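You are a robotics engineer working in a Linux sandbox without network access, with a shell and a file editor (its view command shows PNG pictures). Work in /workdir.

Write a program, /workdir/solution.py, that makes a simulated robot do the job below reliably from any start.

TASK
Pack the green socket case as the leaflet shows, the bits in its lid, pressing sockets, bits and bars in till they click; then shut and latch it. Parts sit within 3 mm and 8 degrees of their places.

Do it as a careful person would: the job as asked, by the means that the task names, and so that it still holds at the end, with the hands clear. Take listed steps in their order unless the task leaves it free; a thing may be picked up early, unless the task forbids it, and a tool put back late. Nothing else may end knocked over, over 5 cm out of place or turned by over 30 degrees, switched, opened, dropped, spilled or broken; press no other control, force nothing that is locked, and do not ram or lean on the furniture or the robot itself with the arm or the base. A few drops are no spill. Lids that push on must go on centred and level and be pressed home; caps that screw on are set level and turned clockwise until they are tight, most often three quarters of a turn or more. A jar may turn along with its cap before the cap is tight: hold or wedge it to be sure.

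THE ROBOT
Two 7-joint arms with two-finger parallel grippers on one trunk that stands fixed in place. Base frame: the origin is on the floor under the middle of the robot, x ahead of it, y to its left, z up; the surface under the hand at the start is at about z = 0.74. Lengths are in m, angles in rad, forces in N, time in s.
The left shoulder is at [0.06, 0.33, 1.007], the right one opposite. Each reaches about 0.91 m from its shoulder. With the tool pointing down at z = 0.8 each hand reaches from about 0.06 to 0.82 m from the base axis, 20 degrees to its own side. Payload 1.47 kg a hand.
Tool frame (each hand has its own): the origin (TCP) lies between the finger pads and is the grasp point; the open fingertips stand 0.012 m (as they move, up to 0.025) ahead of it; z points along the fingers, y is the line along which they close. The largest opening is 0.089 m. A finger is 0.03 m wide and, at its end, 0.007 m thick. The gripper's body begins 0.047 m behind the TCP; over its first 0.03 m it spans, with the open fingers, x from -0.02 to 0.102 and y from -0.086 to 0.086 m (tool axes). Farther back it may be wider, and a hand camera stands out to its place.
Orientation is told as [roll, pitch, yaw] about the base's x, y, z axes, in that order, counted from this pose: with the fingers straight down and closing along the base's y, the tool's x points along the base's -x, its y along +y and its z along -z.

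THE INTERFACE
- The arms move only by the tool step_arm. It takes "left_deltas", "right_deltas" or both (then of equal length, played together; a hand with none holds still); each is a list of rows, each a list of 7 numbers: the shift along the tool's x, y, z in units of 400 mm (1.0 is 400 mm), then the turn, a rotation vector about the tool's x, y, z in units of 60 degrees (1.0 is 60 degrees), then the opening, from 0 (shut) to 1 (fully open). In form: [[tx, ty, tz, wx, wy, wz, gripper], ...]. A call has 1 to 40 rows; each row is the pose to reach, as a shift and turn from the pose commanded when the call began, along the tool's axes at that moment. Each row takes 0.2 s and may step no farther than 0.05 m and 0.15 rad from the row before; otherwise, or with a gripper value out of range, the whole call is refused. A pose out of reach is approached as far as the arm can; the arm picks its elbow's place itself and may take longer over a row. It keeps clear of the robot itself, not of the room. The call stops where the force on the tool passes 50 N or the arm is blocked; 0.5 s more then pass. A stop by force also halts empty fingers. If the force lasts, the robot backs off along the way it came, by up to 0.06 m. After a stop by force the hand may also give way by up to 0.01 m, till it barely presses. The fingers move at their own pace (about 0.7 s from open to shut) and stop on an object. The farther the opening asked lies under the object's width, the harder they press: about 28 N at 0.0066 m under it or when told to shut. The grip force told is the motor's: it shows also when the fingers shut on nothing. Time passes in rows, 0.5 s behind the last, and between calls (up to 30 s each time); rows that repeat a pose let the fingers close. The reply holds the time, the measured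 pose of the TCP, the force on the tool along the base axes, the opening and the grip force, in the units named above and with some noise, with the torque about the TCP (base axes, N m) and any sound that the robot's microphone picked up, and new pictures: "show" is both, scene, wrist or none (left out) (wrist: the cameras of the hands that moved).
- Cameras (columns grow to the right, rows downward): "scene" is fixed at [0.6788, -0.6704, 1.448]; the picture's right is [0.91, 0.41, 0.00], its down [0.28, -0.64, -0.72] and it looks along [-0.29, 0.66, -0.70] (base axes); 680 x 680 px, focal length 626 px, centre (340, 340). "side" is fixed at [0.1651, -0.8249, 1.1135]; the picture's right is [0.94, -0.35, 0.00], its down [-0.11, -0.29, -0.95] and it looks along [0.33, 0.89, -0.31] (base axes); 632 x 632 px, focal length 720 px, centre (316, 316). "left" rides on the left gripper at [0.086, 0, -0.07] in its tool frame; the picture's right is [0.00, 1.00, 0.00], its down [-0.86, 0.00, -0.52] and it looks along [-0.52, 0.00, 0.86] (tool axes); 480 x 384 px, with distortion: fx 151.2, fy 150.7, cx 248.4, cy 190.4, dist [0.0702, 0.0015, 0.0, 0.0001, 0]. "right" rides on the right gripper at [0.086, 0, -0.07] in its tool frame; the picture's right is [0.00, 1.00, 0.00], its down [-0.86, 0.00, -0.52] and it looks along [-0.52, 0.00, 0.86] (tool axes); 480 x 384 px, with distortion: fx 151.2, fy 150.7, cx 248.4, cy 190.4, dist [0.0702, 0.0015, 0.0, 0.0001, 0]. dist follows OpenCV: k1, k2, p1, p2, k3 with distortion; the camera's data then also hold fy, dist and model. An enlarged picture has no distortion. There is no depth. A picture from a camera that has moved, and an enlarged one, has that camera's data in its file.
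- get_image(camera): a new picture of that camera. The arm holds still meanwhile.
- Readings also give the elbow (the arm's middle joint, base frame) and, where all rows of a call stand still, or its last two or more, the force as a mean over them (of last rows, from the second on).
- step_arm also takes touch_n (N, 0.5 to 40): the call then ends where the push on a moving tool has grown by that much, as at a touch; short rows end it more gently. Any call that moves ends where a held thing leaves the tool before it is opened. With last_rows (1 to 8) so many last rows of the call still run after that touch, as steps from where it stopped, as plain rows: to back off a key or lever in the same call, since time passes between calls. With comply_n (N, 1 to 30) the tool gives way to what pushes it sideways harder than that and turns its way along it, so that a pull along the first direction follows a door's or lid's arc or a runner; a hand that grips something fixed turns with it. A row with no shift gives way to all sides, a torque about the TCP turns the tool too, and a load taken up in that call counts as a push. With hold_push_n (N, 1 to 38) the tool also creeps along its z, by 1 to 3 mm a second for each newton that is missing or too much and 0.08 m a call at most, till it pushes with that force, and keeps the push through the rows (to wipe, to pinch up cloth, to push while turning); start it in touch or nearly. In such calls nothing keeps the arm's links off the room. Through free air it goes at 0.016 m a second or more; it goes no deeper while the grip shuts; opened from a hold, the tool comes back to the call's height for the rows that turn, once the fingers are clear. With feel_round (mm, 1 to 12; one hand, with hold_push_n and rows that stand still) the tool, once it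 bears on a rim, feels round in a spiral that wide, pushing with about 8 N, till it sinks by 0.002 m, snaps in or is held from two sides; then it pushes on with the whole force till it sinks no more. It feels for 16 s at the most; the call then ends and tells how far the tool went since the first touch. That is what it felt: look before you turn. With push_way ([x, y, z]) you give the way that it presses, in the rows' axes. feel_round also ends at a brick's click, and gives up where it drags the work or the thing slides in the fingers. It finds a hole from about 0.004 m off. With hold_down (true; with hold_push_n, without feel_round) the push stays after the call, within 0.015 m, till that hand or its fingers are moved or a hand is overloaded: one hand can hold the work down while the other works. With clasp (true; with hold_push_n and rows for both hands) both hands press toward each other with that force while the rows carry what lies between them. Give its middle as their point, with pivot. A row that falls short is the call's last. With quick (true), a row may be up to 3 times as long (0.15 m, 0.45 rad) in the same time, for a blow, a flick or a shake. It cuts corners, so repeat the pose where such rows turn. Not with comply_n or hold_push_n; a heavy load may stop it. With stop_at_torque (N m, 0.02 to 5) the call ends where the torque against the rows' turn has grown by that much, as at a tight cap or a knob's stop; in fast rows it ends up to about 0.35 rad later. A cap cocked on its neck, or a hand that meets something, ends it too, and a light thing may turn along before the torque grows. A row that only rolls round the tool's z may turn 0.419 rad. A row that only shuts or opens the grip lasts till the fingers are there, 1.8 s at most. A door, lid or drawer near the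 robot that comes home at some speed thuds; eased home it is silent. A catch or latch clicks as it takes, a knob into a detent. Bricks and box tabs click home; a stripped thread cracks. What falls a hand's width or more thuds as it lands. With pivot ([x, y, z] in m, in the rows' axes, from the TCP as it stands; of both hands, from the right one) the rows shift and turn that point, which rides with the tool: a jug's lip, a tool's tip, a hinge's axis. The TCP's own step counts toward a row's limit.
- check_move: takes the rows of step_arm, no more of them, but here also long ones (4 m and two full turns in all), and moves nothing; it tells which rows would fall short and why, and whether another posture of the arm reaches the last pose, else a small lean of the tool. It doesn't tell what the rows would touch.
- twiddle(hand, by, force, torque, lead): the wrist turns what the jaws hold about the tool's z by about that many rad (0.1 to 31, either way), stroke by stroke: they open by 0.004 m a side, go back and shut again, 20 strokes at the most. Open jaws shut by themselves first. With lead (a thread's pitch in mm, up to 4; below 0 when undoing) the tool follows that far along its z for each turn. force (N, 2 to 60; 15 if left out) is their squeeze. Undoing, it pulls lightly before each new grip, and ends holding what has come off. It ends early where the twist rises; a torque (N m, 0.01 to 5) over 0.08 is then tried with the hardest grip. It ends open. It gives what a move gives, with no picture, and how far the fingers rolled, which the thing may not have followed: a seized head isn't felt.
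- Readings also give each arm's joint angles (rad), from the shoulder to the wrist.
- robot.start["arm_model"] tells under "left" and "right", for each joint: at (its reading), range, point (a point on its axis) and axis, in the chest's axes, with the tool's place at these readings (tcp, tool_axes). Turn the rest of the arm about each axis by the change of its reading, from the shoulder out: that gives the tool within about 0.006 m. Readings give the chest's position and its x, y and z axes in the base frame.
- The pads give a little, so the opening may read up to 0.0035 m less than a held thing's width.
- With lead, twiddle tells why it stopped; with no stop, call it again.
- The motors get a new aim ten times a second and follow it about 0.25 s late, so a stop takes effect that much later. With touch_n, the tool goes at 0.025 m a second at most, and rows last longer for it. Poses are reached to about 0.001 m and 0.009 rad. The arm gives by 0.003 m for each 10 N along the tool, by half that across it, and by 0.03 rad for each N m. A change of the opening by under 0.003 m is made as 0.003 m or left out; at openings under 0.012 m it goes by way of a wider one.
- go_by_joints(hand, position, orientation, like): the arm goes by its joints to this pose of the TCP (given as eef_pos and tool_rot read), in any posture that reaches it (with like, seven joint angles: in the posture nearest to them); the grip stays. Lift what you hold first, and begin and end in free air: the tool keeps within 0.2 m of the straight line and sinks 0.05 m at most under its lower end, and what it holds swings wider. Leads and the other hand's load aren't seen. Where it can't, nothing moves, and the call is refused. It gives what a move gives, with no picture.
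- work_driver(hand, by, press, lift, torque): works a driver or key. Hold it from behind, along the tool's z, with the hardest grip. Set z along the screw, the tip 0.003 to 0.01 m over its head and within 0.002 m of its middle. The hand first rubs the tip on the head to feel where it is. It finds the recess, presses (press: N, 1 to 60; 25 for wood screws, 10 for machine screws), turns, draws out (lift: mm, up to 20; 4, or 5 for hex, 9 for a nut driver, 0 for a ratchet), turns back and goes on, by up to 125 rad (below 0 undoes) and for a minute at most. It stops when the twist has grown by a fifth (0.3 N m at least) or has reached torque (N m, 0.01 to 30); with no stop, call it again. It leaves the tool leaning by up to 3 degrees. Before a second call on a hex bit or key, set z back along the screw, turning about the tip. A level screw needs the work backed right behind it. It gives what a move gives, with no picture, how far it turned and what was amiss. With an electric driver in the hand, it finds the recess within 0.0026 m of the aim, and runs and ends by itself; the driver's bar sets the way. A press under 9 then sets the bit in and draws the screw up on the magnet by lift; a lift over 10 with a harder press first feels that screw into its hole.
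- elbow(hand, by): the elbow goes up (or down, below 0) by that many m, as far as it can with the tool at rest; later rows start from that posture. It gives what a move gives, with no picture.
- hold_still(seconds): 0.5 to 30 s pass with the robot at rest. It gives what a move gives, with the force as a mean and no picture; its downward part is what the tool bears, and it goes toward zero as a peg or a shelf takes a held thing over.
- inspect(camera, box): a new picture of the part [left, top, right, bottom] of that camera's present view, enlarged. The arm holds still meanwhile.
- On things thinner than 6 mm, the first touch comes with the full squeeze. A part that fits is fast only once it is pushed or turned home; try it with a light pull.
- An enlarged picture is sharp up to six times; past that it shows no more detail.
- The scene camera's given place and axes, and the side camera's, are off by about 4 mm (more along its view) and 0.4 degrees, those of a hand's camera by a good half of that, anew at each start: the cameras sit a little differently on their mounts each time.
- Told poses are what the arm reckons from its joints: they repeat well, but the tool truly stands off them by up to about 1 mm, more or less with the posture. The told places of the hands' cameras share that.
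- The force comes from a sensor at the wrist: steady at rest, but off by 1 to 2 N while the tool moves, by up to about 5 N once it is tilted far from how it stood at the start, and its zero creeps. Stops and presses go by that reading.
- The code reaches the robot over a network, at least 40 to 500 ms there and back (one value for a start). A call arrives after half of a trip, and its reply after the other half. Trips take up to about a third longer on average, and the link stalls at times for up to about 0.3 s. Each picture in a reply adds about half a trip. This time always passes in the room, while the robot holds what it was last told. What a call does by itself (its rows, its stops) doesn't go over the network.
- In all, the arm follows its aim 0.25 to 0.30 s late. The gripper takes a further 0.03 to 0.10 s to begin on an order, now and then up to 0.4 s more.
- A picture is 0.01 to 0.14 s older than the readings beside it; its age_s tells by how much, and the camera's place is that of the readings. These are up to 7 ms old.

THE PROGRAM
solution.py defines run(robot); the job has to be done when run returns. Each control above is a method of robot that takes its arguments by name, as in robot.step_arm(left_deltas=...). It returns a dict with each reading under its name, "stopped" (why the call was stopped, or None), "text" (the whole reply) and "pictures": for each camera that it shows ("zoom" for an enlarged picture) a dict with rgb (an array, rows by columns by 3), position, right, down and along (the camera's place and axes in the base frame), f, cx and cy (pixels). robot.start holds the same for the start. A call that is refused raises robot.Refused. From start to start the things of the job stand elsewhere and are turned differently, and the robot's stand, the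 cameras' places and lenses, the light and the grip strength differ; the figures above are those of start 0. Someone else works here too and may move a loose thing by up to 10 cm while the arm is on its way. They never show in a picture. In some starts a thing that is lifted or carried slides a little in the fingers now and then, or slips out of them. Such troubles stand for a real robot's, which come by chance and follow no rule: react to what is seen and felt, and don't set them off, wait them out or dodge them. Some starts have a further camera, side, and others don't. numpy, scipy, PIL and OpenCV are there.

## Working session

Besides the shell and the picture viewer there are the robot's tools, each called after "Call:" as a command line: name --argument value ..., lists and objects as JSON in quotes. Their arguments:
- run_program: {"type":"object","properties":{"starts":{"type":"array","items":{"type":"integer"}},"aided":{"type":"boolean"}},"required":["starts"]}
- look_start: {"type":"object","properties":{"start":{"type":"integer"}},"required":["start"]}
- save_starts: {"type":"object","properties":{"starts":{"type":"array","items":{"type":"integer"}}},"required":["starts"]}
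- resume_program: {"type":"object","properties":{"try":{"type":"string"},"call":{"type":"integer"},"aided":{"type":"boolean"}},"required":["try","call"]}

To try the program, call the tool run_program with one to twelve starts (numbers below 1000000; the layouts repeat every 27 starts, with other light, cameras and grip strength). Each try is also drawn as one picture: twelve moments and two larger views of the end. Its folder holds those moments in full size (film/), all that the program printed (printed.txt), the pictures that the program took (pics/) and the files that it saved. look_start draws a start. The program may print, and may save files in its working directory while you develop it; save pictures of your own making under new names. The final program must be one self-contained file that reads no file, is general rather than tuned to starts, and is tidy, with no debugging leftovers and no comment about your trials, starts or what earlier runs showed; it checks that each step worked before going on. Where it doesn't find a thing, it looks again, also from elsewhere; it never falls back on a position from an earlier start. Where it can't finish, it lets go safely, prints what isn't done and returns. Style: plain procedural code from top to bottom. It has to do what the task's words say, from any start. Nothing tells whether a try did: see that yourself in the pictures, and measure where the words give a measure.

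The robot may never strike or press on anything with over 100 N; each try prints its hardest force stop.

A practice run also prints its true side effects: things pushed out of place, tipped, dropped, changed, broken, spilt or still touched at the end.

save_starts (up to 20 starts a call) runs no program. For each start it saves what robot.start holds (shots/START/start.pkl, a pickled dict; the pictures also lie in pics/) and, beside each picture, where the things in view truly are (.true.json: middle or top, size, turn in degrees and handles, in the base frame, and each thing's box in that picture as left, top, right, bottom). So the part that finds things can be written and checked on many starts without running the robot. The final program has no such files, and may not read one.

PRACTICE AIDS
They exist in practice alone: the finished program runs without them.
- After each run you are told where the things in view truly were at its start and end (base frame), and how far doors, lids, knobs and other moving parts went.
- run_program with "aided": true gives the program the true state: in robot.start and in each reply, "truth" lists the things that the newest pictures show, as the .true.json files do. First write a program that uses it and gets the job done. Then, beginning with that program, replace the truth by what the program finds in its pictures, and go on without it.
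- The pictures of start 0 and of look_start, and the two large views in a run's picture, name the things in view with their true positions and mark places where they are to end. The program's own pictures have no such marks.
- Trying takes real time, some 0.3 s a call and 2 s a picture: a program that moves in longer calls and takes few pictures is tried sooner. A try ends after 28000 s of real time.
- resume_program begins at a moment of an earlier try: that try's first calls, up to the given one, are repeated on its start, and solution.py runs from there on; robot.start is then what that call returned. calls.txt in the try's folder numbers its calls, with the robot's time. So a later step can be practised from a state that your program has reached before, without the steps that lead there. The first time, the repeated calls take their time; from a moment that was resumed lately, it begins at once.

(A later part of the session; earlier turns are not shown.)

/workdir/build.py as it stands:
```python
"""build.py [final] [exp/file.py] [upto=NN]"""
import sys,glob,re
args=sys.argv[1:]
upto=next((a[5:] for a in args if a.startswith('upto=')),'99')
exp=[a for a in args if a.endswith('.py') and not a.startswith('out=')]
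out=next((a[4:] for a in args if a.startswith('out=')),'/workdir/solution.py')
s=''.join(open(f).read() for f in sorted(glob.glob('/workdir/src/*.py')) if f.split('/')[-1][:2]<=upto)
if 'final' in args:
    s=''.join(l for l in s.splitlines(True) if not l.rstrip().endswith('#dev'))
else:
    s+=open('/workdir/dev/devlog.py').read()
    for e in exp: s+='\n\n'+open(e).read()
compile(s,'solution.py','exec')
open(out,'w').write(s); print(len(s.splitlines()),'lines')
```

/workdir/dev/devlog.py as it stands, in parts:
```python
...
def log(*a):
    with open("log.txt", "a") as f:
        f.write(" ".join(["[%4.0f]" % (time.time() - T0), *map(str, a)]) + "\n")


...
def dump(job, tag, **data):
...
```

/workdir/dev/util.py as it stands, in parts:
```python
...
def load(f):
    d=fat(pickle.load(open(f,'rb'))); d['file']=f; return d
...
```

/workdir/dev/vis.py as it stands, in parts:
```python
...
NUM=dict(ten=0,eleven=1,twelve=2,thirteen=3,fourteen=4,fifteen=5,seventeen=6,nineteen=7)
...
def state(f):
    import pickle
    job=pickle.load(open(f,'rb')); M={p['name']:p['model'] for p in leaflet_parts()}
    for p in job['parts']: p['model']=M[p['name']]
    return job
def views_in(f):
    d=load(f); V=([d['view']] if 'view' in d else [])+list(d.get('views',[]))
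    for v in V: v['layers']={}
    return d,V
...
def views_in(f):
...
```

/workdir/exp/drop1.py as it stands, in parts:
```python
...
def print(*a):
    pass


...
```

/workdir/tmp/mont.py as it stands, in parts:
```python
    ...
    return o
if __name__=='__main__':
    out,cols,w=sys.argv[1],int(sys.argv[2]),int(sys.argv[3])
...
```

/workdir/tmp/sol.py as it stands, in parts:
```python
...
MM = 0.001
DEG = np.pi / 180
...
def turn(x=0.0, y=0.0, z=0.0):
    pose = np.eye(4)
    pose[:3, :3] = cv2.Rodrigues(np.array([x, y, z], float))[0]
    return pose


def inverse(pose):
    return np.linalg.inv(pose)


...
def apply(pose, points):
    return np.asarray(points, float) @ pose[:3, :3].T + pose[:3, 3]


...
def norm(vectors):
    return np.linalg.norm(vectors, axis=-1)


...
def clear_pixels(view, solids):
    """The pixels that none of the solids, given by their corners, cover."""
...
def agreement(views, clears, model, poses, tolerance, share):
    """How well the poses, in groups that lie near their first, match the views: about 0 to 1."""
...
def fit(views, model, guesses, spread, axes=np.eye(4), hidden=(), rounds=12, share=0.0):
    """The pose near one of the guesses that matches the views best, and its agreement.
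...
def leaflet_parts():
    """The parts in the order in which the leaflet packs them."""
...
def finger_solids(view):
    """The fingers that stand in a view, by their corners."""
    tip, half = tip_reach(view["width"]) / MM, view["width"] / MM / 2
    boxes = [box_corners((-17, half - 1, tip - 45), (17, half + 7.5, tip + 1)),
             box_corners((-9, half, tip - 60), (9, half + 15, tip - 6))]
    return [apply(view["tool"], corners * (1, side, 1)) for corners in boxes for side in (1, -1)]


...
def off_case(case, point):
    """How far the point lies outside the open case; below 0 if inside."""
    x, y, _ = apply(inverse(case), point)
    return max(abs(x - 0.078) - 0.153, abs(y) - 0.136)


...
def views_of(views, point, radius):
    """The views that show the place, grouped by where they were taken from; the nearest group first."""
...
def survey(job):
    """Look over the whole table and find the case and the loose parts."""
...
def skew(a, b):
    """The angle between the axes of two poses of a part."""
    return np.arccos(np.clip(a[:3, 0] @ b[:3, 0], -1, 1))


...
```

```bash
cd /workdir && ls runs/029_start195 | grep -v "^k\|held\|case\|lean" | head -50 | tr '\n' ' '; grep -n "put down at (19.8)" -B12 -A25 runs/029_start195/log.txt | cut -c1-210
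```

```text
calls.txt d0043_survey.pkl d0048_sight.pkl d0062_sight.pkl d0115_survey.pkl d0125_sight.pkl d0132_sight.pkl d0181_survey.pkl d0189_sight.pkl d0235_survey.pkl d0240_sight.pkl d0285_survey.pkl d0293_sight.pkl d0302_sight.pkl d0321_sight.pkl d0332_sight.pkl d0351_sight.pkl d0362_sight.pkl d0381_sight.pkl d0392_sight.pkl d0411_sight.pkl d0426_sight.pkl d0440_sight.pkl d0476_sight.pkl d0490_sight.pkl d0541_survey.pkl d0551_sight.pkl d0562_sight.pkl d0573_sight.pkl d0617_survey.pkl d0625_sight.pkl d0646_sight.pkl d0657_sight.pkl d0713_survey.pkl d0721_sight.pkl d0767_survey.pkl d0776_sight.pkl d0783_sight.pkl d0830_survey.pkl d0838_sight.pkl d0884_survey.pkl d0893_sight.pkl d0899_sight.pkl d0963_survey.pkl d0972_sight.pkl d0981_sight.pkl d1027_survey.pkl d1036_sight.pkl d1045_sight.pkl d1091_survey.pkl 575-[1812] case (-1.3 1.1 -0.1) 0.3 deg 0.70
576-[1814]    #657 t1060 l n6 (556.1 24.5 836.1) (166 -0 -23) err (0.2 0.2 1.1) F (0.4 0.1 0.1) w 30.0/30.0 g0 q (0.49 0.87 0.03 1.10 0.08 1.55 0.26) M (-0.03 0.01 -0.01)  
577-[1816] sight 11 mm socket (-1.1 1.1 -2.9) 0.7 deg 0.72
578-[1817]    #658 t1062 l n2 (554.7 26.1 813.9) (165 0 -23) err (-0.1 0.5 0.2) F (0.4 0.3 0.3) w 30.0/30.0 g0 q (0.49 0.89 0.04 1.14 0.08 1.50 0.24) M (-0.06 0.01 0.01)  
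579-[1821]    #659 t1066 l n11 (555.3 25.6 785.1) (165 0 -23) err (0.5 -0.0 1.4) F (-0.2 0.3 4.3) w 30.0/30.0 g0 q (0.48 0.93 0.04 1.16 0.08 1.44 0.23) M (-0.02 0.03 -0.04) {'touch_n': 5} 
580-[1831]    #660 t1072 l n1 (555.8 27.0 785.1) (166 0 -23) err (1.0 1.4 1.4) F (0.9 1.8 4.1) w 22.2/0.0 g28 q (0.48 0.92 0.04 1.17 0.08 1.44 0.24) M (0.04 -0.03 0.33)  
581-[1833]    #661 t1073 l n3 (558.9 28.8 785.0) (166 1 -23) err (-1.6 -2.5 0.3) F (-1.6 -2.7 1.7) w 22.2/0.0 g28 q (0.48 0.93 0.04 1.15 0.08 1.45 0.23) M (-0.07 0.01 0.25) {'touch_n': 6} 
582-[1837]    #662 t1075 l n4 (559.8 31.2 833.2) (166 0 -23) err (-0.7 -0.1 -1.8) F (0.6 0.3 -4.7) w 23.0/0.0 g28 q (0.48 0.87 0.04 1.11 0.07 1.54 0.24) M (0.18 -0.08 0.10)  
583-[1840]    #663 t1076 l n4 (564.0 100.8 832.6) (166 -0 -0) err (-0.6 -0.0 -2.4) F (0.1 -0.2 -3.9) w 21.5/0.0 g28 q (0.44 0.44 -0.02 1.86 0.01 0.85 0.17) M (0.05 0.27 -0.03)  
584-[1841] held 11 mm socket (-1.3 1.6 4.9) 24.5 deg 0.66
585-[1845]    #665 t1078 l n5 (557.8 104.5 795.9) (165 -0 25) err (0.4 -0.4 0.6) F (0.8 0.6 1.2) w 21.1/0.0 g28 q (0.60 0.37 -0.18 2.31 -0.21 0.05 0.38) M (-0.01 0.12 -0.01)  
586-[1849]    #666 t1080 l n15 (556.3 104.7 785.1) (165 -0 24) err (-1.1 -0.2 31.8) F (0.9 0.1 0.8) w 21.1/0.0 g28 q (0.60 0.40 -0.19 2.31 -0.21 0.02 0.38) M (-0.04 0.10 0.02) {'touch_n': 3} stopped in row 6 (l
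587:[1849] put down at (19.8)
588-[1849] !!!!! there is no bare table where the part was to be put down
589-[1852]    #667 t1082 l n4 (557.4 104.7 833.7) (164 -0 24) err (1.1 0.0 -1.3) F (0.1 0.1 -3.9) w 21.1/0.0 g28 q (0.58 0.27 -0.16 2.31 -0.19 0.16 0.34) M (0.09 0.23 -0.28)  
590-[1857]    #668 t1084 l n30 (558.2 104.4 815.4) (165 -0 24) err (1.9 -0.3 70.4) F (0.7 0.0 -0.2) w 21.1/0.0 g28 q (0.59 0.32 -0.17 2.31 -0.20 0.10 0.36) M (-0.06 0.10 0.04) {'touch_n': 3} stopped in row 9 (l
591-[1859]    #669 t1085 l n1 (557.2 104.7 815.5) (165 -0 24) err (-1.0 0.3 0.1) F (0.3 0.1 0.6) w 30.4/31.1 g0 q (0.59 0.32 -0.17 2.31 -0.20 0.10 0.37) M (-0.05 0.05 -0.01)  
592-[1861]    #670 t1086 l n2 (557.1 104.2 835.4) (165 -0 24) err (-1.1 -0.2 0.4) F (0.5 0.0 0.1) w 30.4/31.1 g0 q (0.58 0.26 -0.16 2.31 -0.20 0.16 0.36) M (-0.05 0.06 -0.03)  
593-[1862]    #671 t1087 r n1 (300.5 -499.8 1030.0) (-132 0 0) err (0.5 0.2 0.0) F (-0.3 0.3 -0.1) w 30.0/30.0 g0 q (-0.63 -0.64 0.01 2.42 0.01 1.36 -1.46) M (-0.07 -0.04 0.04)  
594-[1864]    #672 t1089 l n1 (556.9 104.7 865.1) (165 -0 24) err (-1.3 0.3 0.1) F (0.5 0.0 0.6) w 30.4/31.1 g0 q (0.58 0.19 -0.15 2.30 -0.18 0.24 0.34) M (-0.04 0.07 -0.03)  
595-[1865]    #673 t1092 l n0 (570.3 161.4 1020.1) (90 -0 10) err (0.3 -0.6 0.1) F (0.8 0.0 0.3) w 30.4/31.1 g0 q (0.23 0.16 0.02 1.71 0.17 1.23 -1.37) M (-0.01 0.11 -0.03)  
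596-[1866]    #674 t1093 l n1 (570.5 161.6 1020.1) (90 -0 10) err (0.5 -0.4 0.1) F (0.6 -0.1 0.3) w 59.7/60.0 g0 q (0.23 0.16 0.02 1.71 0.17 1.23 -1.37) M (0.01 0.06 -0.02)  
597-[1870] calibrate left (-2.5 -1.0 2.7) 0.85
598-[1872]    #682 t1097 l n0 (570.1 441.4 1020.0) (90 -0 10) err (0.1 -0.6 0.0) F (0.2 0.0 0.3) w 59.7/60.0 g0 q (-0.31 0.19 0.02 1.66 0.17 1.35 -1.90) M (-0.01 0.01 -0.01)  
599-[1872]    #683 t1098 l n1 (570.2 441.4 1020.1) (90 -0 10) err (0.2 -0.6 0.1) F (0.2 -0.2 0.4) w 59.7/60.0 g0 q (-0.31 0.19 0.02 1.66 0.17 1.35 -1.90) M (0.03 0.00 -0.02)  
600-[1876] calibrate left (-2.5 -1.0 2.7) 0.82
601-[1878]    #691 t1103 l n0 (300.7 499.6 1029.7) (132 -0 -0) err (0.7 -0.4 -0.3) F (0.5 -0.3 0.3) w 59.7/60.0 g0 q (-0.64 -0.64 0.02 2.42 0.01 1.36 -1.47) M (0.02 0.06 -0.02)  
602-[1879]    #692 t1104 l n1 (299.5 499.6 1029.9) (132 -0 -0) err (-0.5 -0.4 -0.1) F (0.4 -0.1 0.1) w 59.7/60.0 g0 q (-0.64 -0.64 0.02 2.43 0.01 1.36 -1.47) M (-0.01 0.04 -0.01)  
603-[1881]    #693 t1107 r n0 (571.1 -163.1 1020.4) (-90 -0 10) err (0.2 -1.3 0.4) F (0.1 0.1 -0.1) w 30.0/30.0 g0 q (0.22 0.17 0.03 1.70 0.17 1.24 -1.38) M (-0.03 0.03 0.04)  
604-[1883]    #694 t1109 r n1 (570.4 -162.0 1020.3) (-90 -0 10) err (-0.5 -0.2 0.3) F (0.2 -0.1 -0.3) w 60.1/60.0 g0 q (0.22 0.17 0.04 1.70 0.17 1.24 -1.37) M (0.00 0.04 0.03)  
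605-[1887] calibrate right (-3.5 1.4 3.1) 0.85
606-[1888]    #702 t1113 r n0 (571.3 -440.7 1020.1) (-90 -0 10) err (0.4 1.1 0.1) F (0.1 0.0 -0.2) w 60.1/60.0 g0 q (-0.30 0.19 0.01 1.65 0.17 1.35 -1.90) M (0.00 0.01 0.04)  
607-[1889]    #703 t1115 r n1 (571.1 -441.9 1020.2) (-90 -0 10) err (0.2 -0.1 0.2) F (0.1 0.1 -0.2) w 60.1/60.0 g0 q (-0.30 0.19 0.01 1.65 0.17 1.35 -1.90) M (-0.03 0.02 0.03)  
608-[1893] calibrate right (-3.5 1.4 3.1) 0.82
609-[1897] case score 0.52
610-[1902]    #711 t1124 r n13 (744.3 -121.9 900.1) (-135 -0 10) err (0.2 -0.5 0.1) F (0.3 -0.7 -0.4) w 60.1/60.0 g0 q (0.25 0.84 0.04 1.04 0.06 1.11 -0.54) M (0.09 0.03 0.05)  
611-[1904] match ratchet (0 79) red bit (72 0)
612-[1905] match 11 mm socket (60) orange bit (79)
```

```bash
cd /workdir && cat dev/vis.py dev/show.py dev/pick.py dev/devlog.py | head -150
```

```text
import sys,subprocess; sys.path.insert(0,'/workdir/dev')
from util import *
subprocess.run([sys.executable,'/workdir/build.py','out=/workdir/tmp/sol.py'],stdout=subprocess.DEVNULL,check=True)
from sol import *
import sol
np.set_printoptions(precision=2,suppress=True,linewidth=200)
NUM=dict(ten=0,eleven=1,twelve=2,thirteen=3,fourteen=4,fifteen=5,seventeen=6,nineteen=7)
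def survey_data(s,run='014'):
    d=loads(f'/workdir/runs/{run}_start{s}/*survey.pkl')[0]
    for k in ('views','fingers','close'):
        for v in d[k]: v['layers']={}
    st=start(s); job={'left':{},'right':{}}; note_readings(job,st); d['cal']={}
    for h in HANDS:
        M0=inverse(job[h]['pose'])@camera_pose(st['pictures'][h]); V=[v for k in ('views','fingers','close') for v in d[k] if v['hand']==h]
        for v in V: v['tool']=v['camera']@inverse(M0)
        E=[-(inverse(v['tool'])@fit([v],finger_model(v['width']),[v['tool']]*4,(2.5,2.5,2.5,0,0,0),v['tool'])[0])[:3,3] for v in d['fingers'] if v['hand']==h and v['width']>.05]
        e=np.mean(E,0); d['cal'][h]=(M0,e)
        for v in V: v['camera']=shift(*v['tool'][:3,:3]@e)@v['camera']
    return d
def true_pose(t):
    n=t['name']
    if 'case' in n: return shift(*t['centre'][:2],.74)@turn(z=(t['yaw']+90)*DEG)@shift(.0015,-.0005)
    if 'bit' in n: return shift(*t['centre'])@turn(z=(t['yaw']-90)*DEG)
    if 'milli' in n and t['tilt']<45: return shift(*t['centre'])@turn(y=-np.pi/2)
    return shift(*t['centre'])@turn(z=t['yaw']*DEG)
def true_model(n):
    if 'case' in n: return case_model()
    if 'bit' in n: return bit_model(n.split()[0])
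    if 'ratchet' in n: return ratchet_model()
    if 'bar' in n: return bar_model(150 if 'long' in n else 75)
    a,c,w=SOCKETS[NUM[n.split()[0]]]; return socket_model(a,c,w/2)
def overlay(v,items,size=480,pad=15,lines=False,text='',hidden=(),crop=True):
    """items: (model, pose)"""
    P=[];M=[]
    for m,T in items:
        p,_,sh,b=aspect(v,clear_pixels(v,hidden),m,T[None]); P.append(project(v,apply(T,p[0]))[0][sh[0]]); M.append(m[sh[0]])
    P=np.vstack(P+[np.zeros((0,2))]); M=np.vstack(M+[np.zeros((0,12))])
    if len(P) and crop: c=(P.min(0)+P.max(0))/2; h=max(np.ptp(P[:,0])/2,np.ptp(P[:,1])/2*1.25)+pad
    else: c=np.array([240,192]); h=240
    k=size/2/h; A=np.array([[k,0,size/2-k*c[0]],[0,k,size*.4-k*c[1]]])
    im=(255*(v['rgb']/255.)**.75).astype(np.uint8)
    if lines: im[layer(v,'lines')]=(255,0,255)
    o=cv2.warpAffine(im,A,(size,int(size*.8)),flags=cv2.INTER_LINEAR)
    for p,m in zip(P@A[:,:2].T+A[:,2],M):
        if m[10]==0: cv2.circle(o,tuple(np.int32(p*16)),20,(0,255,0),-1,cv2.LINE_AA,4)
    cv2.putText(o,text,(3,14),0,.45,(0,0,0),3); cv2.putText(o,text,(3,14),0,.45,(255,255,0),1); return o

def old_view(f,cal):
    v=asview(load(f)); M0,e=cal[v['hand']]; v['tool']=v['camera']@inverse(M0); v['camera']=shift(*v['tool'][:3,:3]@e)@v['camera']; v['layers']={}; v['file']=f.split('/')[-1][:-4]; return v

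def state(f):
    import pickle
    job=pickle.load(open(f,'rb')); M={p['name']:p['model'] for p in leaflet_parts()}
    for p in job['parts']: p['model']=M[p['name']]
    return job
def views_in(f):
    d=load(f); V=([d['view']] if 'view' in d else [])+list(d.get('views',[]))
    for v in V: v['layers']={}
    return d,V
def true_case(s):
    T=truth(s); return true_pose(T['green socket case'] if isinstance(T,dict) else [x for x in T if 'case' in x['name']][0])

import os
_casts={}
def casts(run):
    if run not in _casts:
        f=[run+'/pics/000_%s.png'%h for h in HANDS]
        _casts[run]=[colour_cast({'rgb':np.ascontiguousarray(cv2.imread(x)[...,::-1])}) if os.path.exists(x) else np.float32([1.04,1,.91]) for x in f]
    return _casts[run]
_views_in=views_in
def views_in(f):
    d,V=_views_in(f); run=os.path.dirname(f)
    if V and 'cast' not in V[0]:
        j=pickle.load(open(sorted(glob.glob(run+'/k*.pkl'))[0],'rb'))
        for v in V:
            M=inverse(v['tool'])@v['camera']
            v['cast']=casts(run)[int(np.argmin([gap(M,j[h]['mount'])[1] for h in HANDS]))]
            if len(V)>=24 and V.index(v) if False else False: pass
        if len(V)>=24:
            for i,v in enumerate(V[:24]): v['cast']=casts(run)[i//12]
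    return d,V
"""show.py run name tags [size] [first] [count] : montage of dumps"""
import sys; sys.path.insert(0,'/workdir/dev')
from vis import *
run,name,tags=sys.argv[1:4]; size=int(sys.argv[4]) if len(sys.argv)>4 else 300
first=int(sys.argv[5]) if len(sys.argv)>5 else 0; count=int(sys.argv[6]) if len(sys.argv)>6 else 12
M={p['name']:p['model'] for p in leaflet_parts()}; M['case']=case_model(leaflet_parts()); ims=[]
for f in sorted(glob.glob(f'/workdir/runs/{run}/d*.pkl')):
    b=f.split('/')[-1]
    if b[6:-4] not in tags.split(',') or int(b[1:5])<first: continue
    d,V=views_in(f)
    if name not in d.get('name',''): continue
    ims.append(overlay(V[0],[(M[d['name']],d['pose'])],size,pad=40,hidden=d.get('hidden',()),text='%s %s %.2f'%(b[1:-4],d['name'][:6],d['score']),crop=d['name']!='case' and 'full' not in sys.argv,lines='lines' in sys.argv))
    if len(ims)==count: break
save('/workdir/tmp/s1.png',mont(ims,min(len(ims),1300//size),size))
"""pick.py size RUN:call[,call..] ... : montage of given dumps"""
import sys; sys.path.insert(0,'/workdir/dev')
from vis import *
size=int(sys.argv[1]); M={p['name']:p['model'] for p in leaflet_parts()}; M['case']=case_model(leaflet_parts()); ims=[]
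for a in sys.argv[2:]:
    if ':' not in a: continue
    run,cs=a.split(':')
    for c in cs.split(','):
        f=glob.glob(f'/workdir/runs/*{run}/d{int(c):04d}_*.pkl')[-1]; d,V=views_in(f)
        ims.append(overlay(V[0],[(M[d['name']],d['pose'])],size,pad=60,hidden=d.get('hidden',()),text='%s %s %.2f'%(f.split('/')[-1][1:-4],d['name'][:6],d['score']),crop=d['name']!='case' and 'full' not in sys.argv,lines='lines' in sys.argv))
save('/workdir/tmp/s1.png',mont(ims,min(len(ims),1300//size),size))


T0 = time.time()
STD = ("time_s", "left_", "right_", "chest", "right joints allow", "left joints allow", "truth")


def log(*a):
    with open("log.txt", "a") as f:
        f.write(" ".join(["[%4.0f]" % (time.time() - T0), *map(str, a)]) + "\n")


def fmt(v, k=1000, n=1):
    return "(" + " ".join("%.*f" % (n, x * k) for x in np.ravel(v)) + ")"


def log_move(job, hand, reply, n, options):
    arm = job[hand]
    yaw, lean = yaw_and_lean(arm["pose"])
    extra = [l for l in reply["text"].split("\n") if not l.startswith(STD)]
    log("   #%d t%.0f %s n%d" % (getattr(job["robot"], "calls", 0), reply["time_s"], hand[0], n), fmt(arm["pose"][:3, 3]), fmt([yaw, *lean], 1 / DEG, 0), "err", fmt(arm["pose"][:3, 3] - arm["aim"][:3, 3]),
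        "F", fmt(arm["force"], 1), "w %.1f/%.1f g%.0f" % (arm["width"] * 1000, arm["opening"] * 1000, reply[hand + "_grasp_force"]), "q", fmt(arm["joints"], 1, 2), "M", fmt(reply[hand + "_wrist_torque"], 1, 2), options or "", " | ".join(extra).replace("the force on the tool changed by as much as was asked; the commanded pose now lies on the row's line, as far along as the tool got", "TOUCH"))


class Counting:
    def __init__(self, robot):
        self.robot, self.calls, self.start, self.Refused, self.truth = robot, 0, robot.start, robot.Refused, {}
        for t in robot.start.get("truth") or []:
            self.truth[t["name"]] = t

    def __getattr__(self, name):
        def call(**k):
            self.calls += 1
            r = getattr(self.robot, name)(**k)
            for t in r.get("truth") or []:
                self.truth[t["name"]] = t
            self.last = r
            return r
        return call


def dump(job, tag, **data):
    import pickle
    def slim(v):
```

```bash
cd /workdir && cat > tmp/loads.py <<'E'
import glob,re,collections,numpy as np
W=collections.defaultdict(list)
for f in glob.glob('runs/029*/log.txt')+glob.glob('runs/027*/log.txt'):
    L=open(f).read().split('\n'); name=None; idle=None
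    for i,l in enumerate(L):
        m=re.search(r'--- move (.*?) (left|right)',l)
        if m: name=m.group(1); st=i
        m=re.search(r' n1 .* w ([\d.]+)/0.0 g',l)
        if m and name and float(m.group(1))>4 and 'touch_n\': 5' in L[i-1]:
            F=lambda s:float(re.search(r'F \(\S+ \S+ (\S+)\)',s).group(1))
            z=lambda s:float(re.search(r'n\d+ \(\S+ \S+ (\S+)\)',s).group(1))
            w=lambda s:float(re.search(r' w ([\d.]+)/',s).group(1))
            j=next((j for j in range(i+1,i+8) if ' F (' in L[j] and z(L[j])>825),None)
            if j and ' F (' in L[i-2]: W[name].append((round(F(L[i-2])-F(L[j]),1),w(l),f[5:17],i))
for n,v in W.items():
    a=np.array([x[0] for x in v]); print(n,len(a),np.percentile(a,[0,10,50,90,100]).round(1),[x for x in v if x[0]>np.median(a)+1.2], sorted(set(round(x[1]*2)/2 for x in v)))
E
timeout 100 python3 tmp/loads.py
```

```text
10 mm socket 47 [0.  0.2 0.5 0.9 1.1] [] [16.0, 16.5, 17.0, 17.5, 30.0]
11 mm socket 45 [-0.2  0.1  0.5  1.   5. ] [(5.0, 22.2, '029_start195', 579)] [17.0, 17.5, 18.0, 22.0, 30.0]
12 mm socket 41 [-0.3  0.1  0.6  0.9  1.1] [] [18.0, 18.5, 19.0]
13 mm socket 38 [-0.4  0.4  0.7  1.   1.1] [] [18.5, 19.0, 19.5, 30.0]
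14 mm socket 57 [-0.1  0.2  0.6  1.   1.1] [] [19.5, 20.0, 20.5, 30.0]
15 mm socket 35 [-0.2  0.5  0.8  1.2  1.4] [] [21.5, 22.0, 22.5]
17 mm socket 47 [0.1 0.6 0.9 1.1 1.4] [] [23.5, 24.0, 24.5, 25.5, 26.0, 27.0, 30.0]
19 mm socket 35 [0.  0.5 1.  1.4 1.5] [] [17.0, 25.5, 26.0, 26.5]
long bar 22 [0.1 0.9 1.3 1.6 1.7] [] [11.5, 12.0]
short bar 27 [0.4 0.5 0.8 1.3 1.4] [] [11.5, 12.0, 75.0, 75.5]
ratchet 30 [-0.2  0.1  2.6  3.   3.4] [] [8.0, 8.5, 14.5, 15.5, 16.0]
red bit 27 [0.  0.3 0.6 0.9 1.2] [] [8.5, 16.0, 17.0, 17.5, 50.0, 50.5]
orange bit 23 [0.  0.1 0.5 0.9 0.9] [] [17.0, 17.5, 50.0]
yellow bit 23 [-0.1  0.2  0.5  1.1  1.2] [] [17.0, 17.5, 18.0, 50.0]
green bit 23 [-0.4  0.1  0.5  0.7  1.7] [] [17.0, 17.5, 18.0, 20.5, 25.5, 50.0]
blue bit 21 [0.3 0.4 0.6 0.8 1.1] [] [17.0, 17.5, 18.0, 53.0]
purple bit 26 [0.  0.3 0.6 1.  1.4] [] [7.0, 7.5, 17.0, 17.5, 18.0]
white bit 23 [0.3 0.4 0.7 1.  9.6] [(9.6, 53.3, '029_start189', 2687)] [17.0, 17.5, 18.0, 50.0, 53.5]
```

```bash
cd /workdir && cat > dev/tr.py <<'E'
import sys; sys.path.insert(0,'/workdir/dev')
from vis import *
WORD={v:k for k,v in NUM.items()}
def tname(T,part,i):
    key=WORD[i]+' ' if part['kind']=='socket' else part['colour'] if part['kind']=='bit' else part['name']
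    return next((n for n in T if (n.startswith(key) or (part['kind']=='ratchet' and 'ratchet' in n)) and (part['kind']!='bit' or 'bit' in n) and 'case' not in n),None)
def job_before(f):
    run=os.path.dirname(f); n=int(os.path.basename(f)[1:5])
    return state([k for k in sorted(glob.glob(run+'/k*.pkl')) if int(os.path.basename(k)[1:5])<=n][-1])
def job_after(f):
    run=os.path.dirname(f); n=int(os.path.basename(f)[1:5])
    K=[k for k in sorted(glob.glob(run+'/k*.pkl')) if int(os.path.basename(k)[1:5])>=n]
    return state(K[0]) if K else None
E
cat > tmp/w1.py <<'E'
import sys; sys.path.insert(0,'/workdir/dev')
from tr import *
P=leaflet_parts(); I={p['name']:i for i,p in enumerate(P)}
for run in sys.argv[1:]:
  last=None
  for f in sorted(glob.glob(f'/workdir/runs/029_start{run}/d*sight.pkl')):
    d=load(f); i=I[d['name']]; n=tname(d['truth'],P[i],i)
    if n is None: continue
    t=d['truth'][n]; C=inverse(d['case']); c=apply(C,t['centre'])*1000
    g=apply(C,d['guess'][:3,3])*1000; p=apply(C,d['pose'][:3,3])*1000
    if d['score']<.47 or norm(p-c)>6:
        key=(d['name'],tuple(np.round(c/8)),tuple(np.round(g/20)))
        if key==last: continue
        last=key
        print(run,f[-14:-10],d['name'][:6],'true',np.int32(c),'t%d'%t['tilt'],'guess',np.int32(g) if norm(g-c)>25 else 'off %d'%norm(g-c),'sight off %d %.2f'%(norm(p-c),d['score']))
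E
timeout 500 python3 tmp/w1.py 189 190 193 202 | tr -s ' '
```

```text
189 0586 13 mm true [68 88 36] t90 guess [43 29 37] sight off 66 0.00
189 1085 17 mm true [ 45 -74 27] t8 guess off 10 sight off 6 0.58
189 1752 ratche true [-25 -40 26] t135 guess off 9 sight off 10 0.56
189 2519 blue b true [170 -22 14] t90 guess off 21 sight off 24 0.37
189 2623 blue b true [171 -25 14] t90 guess [ -54 -318 8] sight off 371 0.49
189 2677 blue b true [171 -24 14] t90 guess off 19 sight off 26 0.35
189 2730 blue b true [170 -24 14] t90 guess [123 -22 24] sight off 25 0.70
189 2741 blue b true [170 -24 14] t90 guess [146 -17 14] sight off 39 0.52
189 2750 blue b true [169 -24 14] t90 guess [134 -15 30] sight off 42 0.49
189 2812 blue b true [168 -23 14] t90 guess [266 -87 8] sight off 102 0.13
189 2880 purple true [118 -91 14] t120 guess [174 -28 25] sight off 73 0.29
190 0613 12 mm true [46 49 27] t2 guess off 1 sight off 6 0.56
190 0806 13 mm true [60 23 15] t90 guess [ 84 300 15] sight off 277 0.36
190 0861 13 mm true [60 23 15] t90 guess [38 24 28] sight off 9 0.40
190 1135 14 mm true [111 205 14] t0 guess [63 16 21] sight off 189 0.45
190 1545 17 mm true [-89 149 14] t180 guess [48 19 16] sight off 193 0.34
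190 1853 19 mm true [ 80 205 15] t180 guess off 0 sight off 0 0.44
190 2020 19 mm true [ 80 205 15] t180 guess [32 31 20] sight off 181 0.37
190 2075 19 mm true [ 80 205 14] t180 guess [57 17 25] sight off 183 0.46
190 2130 19 mm true [ 79 206 14] t180 guess [ 42 -113 22] sight off 309 0.37
190 2482 ratche true [-18 -67 34] t44 guess off 5 sight off 29 0.56
190 2518 ratche true [-18 -66 34] t39 guess off 3 sight off 15 0.00
190 2646 ratche true [-13 -68 30] t8 guess [ 97 -45 31] sight off 106 0.00
190 2964 red bi true [137 103 20] t91 guess [108 16 32] sight off 80 0.45
190 3021 red bi true [138 105 19] t91 guess off 15 sight off 24 0.36
190 3076 red bi true [138 106 20] t91 guess off 23 sight off 21 0.40
190 3131 red bi true [137 105 20] t91 guess [49 21 33] sight off 124 0.46
190 3186 red bi true [138 105 19] t91 guess [101 112 32] sight off 33 0.37
190 3241 red bi true [137 104 19] t91 guess [60 36 22] sight off 142 0.58
190 3250 red bi true [138 105 20] t91 guess [ 66 -17 29] sight off 142 0.49
190 3327 orange true [203 65 14] t90 guess [131 102 33] sight off 77 0.49
190 3382 orange true [204 64 13] t90 guess [59 31 39] sight off 143 0.47
190 3436 orange true [204 64 14] t90 guess off 22 sight off 22 0.47
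190 3537 orange true [204 64 14] t90 guess [40 26 31] sight off 152 0.41
190 3592 orange true [204 65 14] t90 guess [144 116 33] sight off 84 0.36
190 3660 yellow true [115 -3 18] t84 guess [221 74 34] sight off 111 0.52
190 3849 green true [163 3 16] t100 guess [129 102 34] sight off 107 0.41
190 3902 green true [163 2 17] t100 guess [213 69 24] sight off 74 0.56
190 4075 blue b true [ 116 -104 14] t120 guess [43 24 38] sight off 149 0.40
190 4137 blue b true [ 116 -105 13] t120 guess off 1 sight off 7 0.61
190 4417 blue b true [ 116 -104 13] t120 guess [129 98 38] sight off 212 0.53
190 4490 blue b true [ 116 -103 13] t120 guess off 23 sight off 31 0.45
190 4560 purple true [155 -71 16] t0 guess [43 24 40] sight off 149 0.32
193 0884 14 mm true [-49 183 11] t91 guess off 1 sight off 2 0.47
193 0946 14 mm true [-28 209 10] t90 guess off 0 sight off 1 0.46
193 1150 14 mm true [54 1 21] t46 guess [ 59 -24 23] sight off 12 0.42
193 1355 15 mm true [63 0 36] t71 guess [ 41 -56 33] sight off 47 0.33
193 1408 15 mm true [63 0 36] t71 guess [ 45 -51 27] sight off 45 0.32
193 1619 17 mm true [ 52 -79 27] t29 guess off 2 sight off 6 0.30
193 1743 17 mm true [ 36 -93 21] t0 guess off 4 sight off 7 0.60
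193 1872 19 mm true [ 102 -101 21] t180 guess off 12 sight off 13 0.49
193 1914 19 mm true [ 52 -176 13] t180 guess off 0 sight off 1 0.47
193 2838 green true [ 105 -108 28] t90 guess off 4 sight off 19 0.33
193 2893 green true [ 105 -111 30] t90 guess [117 -15 39] sight off 96 0.45
193 2942 green true [ 104 -110 31] t90 guess [122 6 17] sight off 136 0.54
193 2949 green true [ 105 -111 30] t90 guess [124 22 17] sight off 135 0.42
193 3002 green true [ 105 -109 30] t90 guess [116 6 32] sight off 134 0.42
193 3055 green true [ 106 -111 31] t90 guess [201 119 33] sight off 247 0.45
202 0791 11 mm true [58 57 13] t90 guess [46 88 28] sight off 31 0.41
202 1421 15 mm true [82 91 42] t0 guess [ 54 -45 23] sight off 141 0.40
202 1473 15 mm true [82 90 41] t0 guess off 17 sight off 26 0.49
202 1482 15 mm true [82 91 41] t0 guess [98 78 25] sight off 38 0.31
202 1535 15 mm true [82 90 42] t0 guess off 18 sight off 14 0.00
202 1590 15 mm true [80 91 42] t0 guess [ 49 -44 38] sight off 141 0.43
202 1643 15 mm true [80 90 43] t0 guess [ 42 -53 30] sight off 141 0.41
202 1727 17 mm true [ 48 -75 26] t3 guess [106 83 28] sight off 171 0.38
202 1882 19 mm true [ 47 -106 26] t4 guess [113 -75 22] sight off 75 0.41
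202 1930 19 mm true [ 47 -104 26] t4 guess [198 155 13] sight off 301 0.41
202 1983 19 mm true [ 48 -106 26] t4 guess [108 54 25] sight off 179 0.47
202 2446 ratche true [ 29 -51 30] t90 guess off 9 sight off 30 0.58
202 2481 ratche true [ 28 -53 29] t90 guess off 3 sight off 30 0.54
202 2503 ratche true [ 28 -53 29] t90 guess off 3 sight off 28 0.57
202 2525 ratche true [ 28 -53 29] t90 guess off 3 sight off 30 0.57
202 2569 ratche true [ 28 -53 29] t90 guess off 3 sight off 29 0.55
202 2591 ratche true [ 28 -53 29] t90 guess off 3 sight off 30 0.56
202 2679 ratche true [ 28 -53 29] t90 guess off 3 sight off 28 0.57
202 2714 ratche true [ 29 -51 29] t90 guess off 5 sight off 11 0.57
202 2743 ratche true [ 27 -52 29] t90 guess off 2 sight off 27 0.56
202 2853 ratche true [ 27 -52 29] t90 guess off 3 sight off 29 0.56
202 2875 ratche true [ 27 -52 29] t90 guess off 3 sight off 30 0.57
202 3005 red bi true [174 114 14] t150 guess [12 36 45] sight off 179 0.43
202 3491 green true [151 -16 25] t86 guess [110 61 35] sight off 87 0.42
202 3543 green true [151 -16 25] t86 guess [ 9 -102 43] sight off 161 0.50
202 3554 green true [151 -18 25] t86 guess [ 5 -86 33] sight off 157 0.46
202 3607 green true [151 -18 25] t86 guess [ 9 46 29] sight off 142 0.46
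202 3659 green true [150 -18 25] t86 guess [ 19 -47 42] sight off 156 0.50
202 3668 green true [151 -16 25] t86 guess [ 6 -76 26] sight off 158 0.42
202 3829 blue b true [156 -33 17] t60 guess [18 -4 38] sight off 161 0.41
202 3993 purple true [ 157 -105 17] t169 guess [10 27 34] sight off 201 0.41
202 4047 purple true [ 159 -106 16] t169 guess [105 78 29] sight off 185 0.61
202 4056 purple true [ 159 -107 17] t169 guess [94 65 31] sight off 196 0.44
```

```bash
cd /workdir && cat > tmp/set1.py <<'E'
"""list the survey dumps in which a loose part is in the case, one per distinct situation"""
import sys; sys.path.insert(0,'/workdir/dev')
from tr import *
out=[]
for run in ['189','190','193','202','195']:
  seen={}
  for f in sorted(glob.glob(f'/workdir/runs/029_start{run}/d*survey.pkl')):
    if run=='195' and int(f[-15:-11])>660: break
    d=load(f); j=job_before(f); a=job_after(f)
    if a is None or 'case' not in a: continue
    for i,p in enumerate(j['parts']):
        n=tname(d['truth'],p,i)
        if n is None or p['seated']: continue
        c=np.array(d['truth'][n]['centre'])
        if off_case(a['case'],c)<0.005:
            old=seen.setdefault(i,[])
            if sum(norm(c-o)<.006 for o in old)<1:
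                out.append((f,i,c,a['case']))
            old.append(c)
pickle.dump(out,open('/workdir/tmp/set1.pkl','wb')); print(len(out))
E
timeout 580 python3 tmp/set1.py; du -sh runs; df -h /workdir | tail -1
```

```text
67
12G	runs
/dev/vda        252G   13G   69G  16% /
```

```bash
cd /workdir && cat > tmp/dense.py <<'E'
import sys; sys.path.insert(0,'/workdir/dev')
from tr import *
import time
def attitudes(step):
    return np.array([turn(z=yaw)@turn(y=slope) for slope in np.arange(-90,91,step)*DEG for yaw in np.linspace(0,2*np.pi,max(1,round(360*np.cos(slope)/step)),endpoint=False)])
def dense(views,part,points,tol=1.5*MM,keep=40,step=15):
    hidden=[s for v in views for s in finger_solids(v)]; clears=[clear_pixels(v,hidden) for v in views]
    A=attitudes(step)
    if part['length']>.1: A=attitudes(6); A=A[np.abs(A[:,2,0])<.25]
    poses=np.repeat(A[:,None],len(points),1); poses[...,:3,3]=points
    S=np.vstack([agreement(views,clears,part['model'],poses[i:i+8],tol,.7) for i in range(0,len(A),8)])
    top=np.argsort(-S.max(1))[:keep]
    return fit(views,part['model'],poses[top,S.argmax(1)[top]],(2,2,2,6,6,6),hidden=hidden,rounds=14,share=.7)
if __name__=='__main__':
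  R=[]
  for f,i,c,case in load('/workdir/tmp/set1.pkl'):
    d,V=views_in(f); j=job_before(f); p=j['parts'][i]; t0=time.time()
    G=views_of(V,c,p['length']/2)
    pts=c+np.array([(0,0,0)]+list(itertools.product((-2,0,2),repeat=3)))*MM
    r=[dense(g,p,pts) for g in (G[0],G[1],sum(G[:4],[]))]
    R.append(r[2][0])
    print(f[-20:-11],p['name'][:6],np.int32(apply(inverse(case),c)*1000),len(G),' | '.join('%.2f off%d sk%d'%(s,norm(q[:3,3]-c)*1000,skew(q,r[2][0])/DEG) for q,s in r),'el %d'%(np.arcsin(r[2][0][2,0])/DEG),flush=True)
  pickle.dump(R,open('/workdir/tmp/set1_poses.pkl','wb'))
E
timeout 580 python3 tmp/dense.py | tr -s ' '
```

```text
Traceback (most recent call last):
  File "/workdir/tmp/dense.py", line 16, in <module>
    for f,i,c,case in load('/workdir/tmp/set1.pkl'):
                      ~~~~^^^^^^^^^^^^^^^^^^^^^^^^^
  File "/workdir/dev/util.py", line 31, in load
    d=fat(pickle.load(open(f,'rb'))); d['file']=f; return d
                                      ~^^^^^^^^
TypeError: list indices must be integers or slices, not str
```

```bash
cd /workdir && sed -i "s|in load('/workdir/tmp/set1.pkl')|in pickle.load(open('/workdir/tmp/set1.pkl','rb'))|" tmp/dense.py && time timeout 580 python3 tmp/dense.py | tr -s ' '
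```

```text
Traceback (most recent call last):
  File "/workdir/tmp/dense.py", line 20, in <module>
    r=[dense(g,p,pts) for g in (G[0],G[1],sum(G[:4],[]))]
                                     ~^^^
IndexError: list index out of range

real	0m0.470s
user	0m0.613s
sys	0m0.064s
```

```bash
cd /workdir && sed -i "s|(G\[0\],G\[1\],|(G[0],G[:2][-1],|" tmp/dense.py && time timeout 580 python3 tmp/dense.py | tr -s ' '
```

```text
189/d0117 10 mm [ 45 113 28] 1 0.70 off3 sk0 | 0.70 off3 sk0 | 0.70 off3 sk0 el 87
189/d0451 12 mm [46 49 26] 1 0.65 off2 sk0 | 0.65 off2 sk0 | 0.65 off2 sk0 el 81
189/d0578 13 mm [68 88 36] 1 0.59 off2 sk0 | 0.59 off2 sk0 | 0.59 off2 sk0 el -2
189/d0766 14 mm [ 46 -10 27] 2 0.72 off2 sk8 | 0.51 off2 sk164 | 0.68 off2 sk0 el 89
189/d0896 15 mm [ 44 -32 28] 1 0.62 off3 sk0 | 0.62 off3 sk0 | 0.62 off3 sk0 el 44
189/d1077 17 mm [ 45 -74 27] 2 0.71 off3 sk6 | 0.53 off3 sk15 | 0.63 off2 sk0 el 87
189/d1245 19 mm [ 24 -94 18] 1 0.68 off1 sk0 | 0.68 off1 sk0 | 0.68 off1 sk0 el 2
189/d1744 ratche [-25 -40 25] 2 0.77 off2 sk6 | 0.52 off6 sk162 | 0.57 off1 sk0 el 12
189/d1970 red bi [154 121 14] 1 0.63 off6 sk0 | 0.63 off6 sk0 | 0.63 off6 sk0 el 4
189/d2149 orange [107 13 13] 1 0.62 off1 sk0 | 0.62 off1 sk0 | 0.62 off1 sk0 el 11
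189/d2288 yellow [159 36 17] 2 0.55 off1 sk19 | 0.50 off2 sk2 | 0.53 off2 sk0 el -6
189/d2394 green [205 22 14] 2 0.54 off3 sk1 | 0.50 off2 sk5 | 0.51 off3 sk0 el -1
189/d2512 blue b [170 -22 14] 3 0.55 off3 sk9 | 0.59 off6 sk7 | 0.54 off1 sk0 el -1
189/d2876 blue b [168 -24 14] 3 0.58 off2 sk11 | 0.54 off2 sk16 | 0.53 off1 sk0 el 0
189/d2876 purple [118 -91 14] 2 0.62 off1 sk12 | 0.58 off1 sk10 | 0.54 off4 sk0 el 11
189/d3123 blue b [212 -46 14] 2 0.59 off1 sk7 | 0.60 off1 sk5 | 0.56 off1 sk0 el 0
190/d0118 10 mm [ 18 104 14] 1 0.53 off5 sk0 | 0.53 off5 sk0 | 0.53 off5 sk0 el 58
190/d0267 11 mm [ 27 101 13] 1 0.51 off2 sk0 | 0.51 off2 sk0 | 0.51 off2 sk0 el -4
190/d0598 12 mm [47 49 26] 1 0.79 off4 sk0 | 0.79 off4 sk0 | 0.79 off4 sk0 el 79
190/d0680 12 mm [53 49 27] 1 0.57 off7 sk0 | 0.57 off7 sk0 | 0.57 off7 sk0 el -86
190/d0803 13 mm [60 23 15] 1 0.47 off1 sk0 | 0.47 off1 sk0 | 0.47 off1 sk0 el 0
190/d1239 14 mm [118 42 22] 1 0.58 off1 sk0 | 0.58 off1 sk0 | 0.58 off1 sk0 el 71
190/d1392 15 mm [ 47 -43 27] 2 0.77 off4 sk159 | 0.47 off0 sk40 | 0.64 off3 sk0 el 89
190/d1681 17 mm [27 69 17] 1 0.61 off2 sk0 | 0.61 off2 sk0 | 0.61 off2 sk0 el 65
190/d1824 19 mm [110 92 19] 1 0.77 off3 sk0 | 0.77 off3 sk0 | 0.77 off3 sk0 el -76
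190/d2474 ratche [-18 -67 34] 2 0.74 off3 sk2 | 0.40 off2 sk6 | 0.53 off3 sk0 el 5
190/d2954 red bi [137 103 20] 1 0.56 off1 sk0 | 0.56 off1 sk0 | 0.56 off1 sk0 el 9
190/d3319 orange [203 65 14] 2 0.51 off2 sk7 | 0.58 off4 sk3 | 0.53 off4 sk0 el -6
190/d3652 yellow [115 -3 18] 1 0.49 off5 sk0 | 0.49 off5 sk0 | 0.49 off5 sk0 el -76
190/d3841 green [163 3 16] 2 0.23 off9 sk109 | 0.52 off2 sk4 | 0.50 off2 sk0 el 3
190/d4067 blue b [ 116 -104 14] 2 0.58 off4 sk117 | 0.58 off4 sk0 | 0.51 off2 sk0 el 0
190/d4550 purple [155 -71 16] 3 0.52 off0 sk2 | 0.59 off2 sk2 | 0.48 off1 sk0 el -1
193/d0112 10 mm [ 25 116 12] 1 0.69 off1 sk0 | 0.69 off1 sk0 | 0.69 off1 sk0 el 2
193/d0499 11 mm [ 30 100 15] 1 0.65 off1 sk0 | 0.65 off1 sk0 | 0.65 off1 sk0 el -3
193/d0666 12 mm [47 30 15] 2 0.60 off4 sk8 | 0.64 off5 sk86 | 0.48 off6 sk0 el 3
193/d0834 13 mm [25 79 21] 1 0.81 off1 sk0 | 0.81 off1 sk0 | 0.81 off1 sk0 el 77
193/d1121 14 mm [55 2 21] 2 0.68 off3 sk5 | 0.59 off8 sk44 | 0.60 off3 sk0 el 42
193/d1346 15 mm [63 0 36] 1 0.69 off4 sk0 | 0.69 off4 sk0 | 0.69 off4 sk0 el 14
193/d1603 17 mm [ 53 -80 27] 1 0.61 off5 sk0 | 0.61 off5 sk0 | 0.61 off5 sk0 el 61
193/d1734 17 mm [ 36 -93 21] 1 0.64 off4 sk0 | 0.64 off4 sk0 | 0.64 off4 sk0 el 81
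193/d1863 19 mm [ 102 -101 21] 1 0.63 off5 sk0 | 0.63 off5 sk0 | 0.63 off5 sk0 el -83
193/d2333 ratche [-47 -5 20] 2 0.75 off2 sk0 | 0.83 off2 sk2 | 0.72 off4 sk0 el 0
193/d2459 red bi [155 102 19] 2 0.49 off3 sk6 | 0.56 off6 sk4 | 0.52 off2 sk0 el 2
193/d2593 orange [196 50 15] 3 0.53 off2 sk10 | 0.47 off5 sk15 | 0.46 off4 sk0 el 1
193/d2691 yellow [182 33 15] 3 0.52 off6 sk25 | 0.56 off6 sk25 | 0.39 off5 sk0 el 20
193/d2803 green [ 102 -108 30] 1 0.38 off3 sk0 | 0.38 off3 sk0 | 0.38 off3 sk0 el 67
193/d3116 blue b [118 -77 18] 1 0.58 off3 sk0 | 0.58 off3 sk0 | 0.58 off3 sk0 el 7
193/d3230 green [ 103 -116 29] 1 0.73 off2 sk0 | 0.73 off2 sk0 | 0.73 off2 sk0 el 70
193/d3230 purple [154 -70 16] 2 0.55 off4 sk121 | 0.54 off4 sk0 | 0.52 off4 sk0 el 1
202/d0111 10 mm [ 54 120 20] 1 0.76 off3 sk0 | 0.76 off3 sk0 | 0.76 off3 sk0 el 88
202/d0569 10 mm [10 97 14] 1 0.62 off3 sk0 | 0.62 off3 sk0 | 0.62 off3 sk0 el 3
202/d0782 11 mm [58 57 13] 2 0.54 off5 sk114 | 0.57 off2 sk3 | 0.51 off6 sk0 el 2
202/d0986 12 mm [47 48 27] 2 0.68 off3 sk17 | 0.67 off2 sk9 | 0.64 off2 sk0 el 71
202/d1114 13 mm [47 18 27] 1 0.78 off6 sk0 | 0.78 off6 sk0 | 0.78 off6 sk0 el 83
202/d1243 14 mm [ 47 -12 26] 1 0.71 off3 sk0 | 0.71 off3 sk0 | 0.71 off3 sk0 el 86
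202/d1412 15 mm [82 91 42] 1 0.71 off3 sk0 | 0.71 off3 sk0 | 0.71 off3 sk0 el 86
202/d1719 17 mm [ 48 -75 26] 1 0.77 off1 sk0 | 0.77 off1 sk0 | 0.77 off1 sk0 el 74
202/d1873 19 mm [ 47 -106 26] 1 0.71 off2 sk0 | 0.71 off2 sk0 | 0.71 off2 sk0 el 78
202/d2437 ratche [ 29 -51 30] 1 0.63 off4 sk0 | 0.63 off4 sk0 | 0.63 off4 sk0 el 6
202/d2996 red bi [174 114 14] 3 0.58 off1 sk7 | 0.64 off3 sk3 | 0.54 off4 sk0 el 5
202/d3162 orange [160 67 17] 3 0.60 off2 sk119 | 0.58 off2 sk3 | 0.54 off3 sk0 el 0
202/d3282 yellow [217 -91 14] 2 0.63 off3 sk6 | 0.55 off3 sk0 | 0.53 off2 sk0 el 0
202/d3482 green [151 -16 25] 2 0.52 off2 sk71 | 0.58 off4 sk2 | 0.54 off3 sk0 el -11
202/d3820 blue b [156 -33 17] 2 0.57 off5 sk68 | 0.58 off4 sk4 | 0.57 off2 sk0 el 1
202/d3985 purple [ 157 -105 17] 1 0.57 off1 sk0 | 0.57 off1 sk0 | 0.57 off1 sk0 el 2
195/d0115 10 mm [ 24 114 13] 2 0.67 off1 sk1 | 0.65 off0 sk14 | 0.63 off5 sk0 el -1
195/d0541 11 mm [ 23 121 19] 1 0.61 off5 sk0 | 0.61 off5 sk0 | 0.61 off5 sk0 el 16
real	1m4.881s
user	1m4.960s
sys	0m0.247s
```

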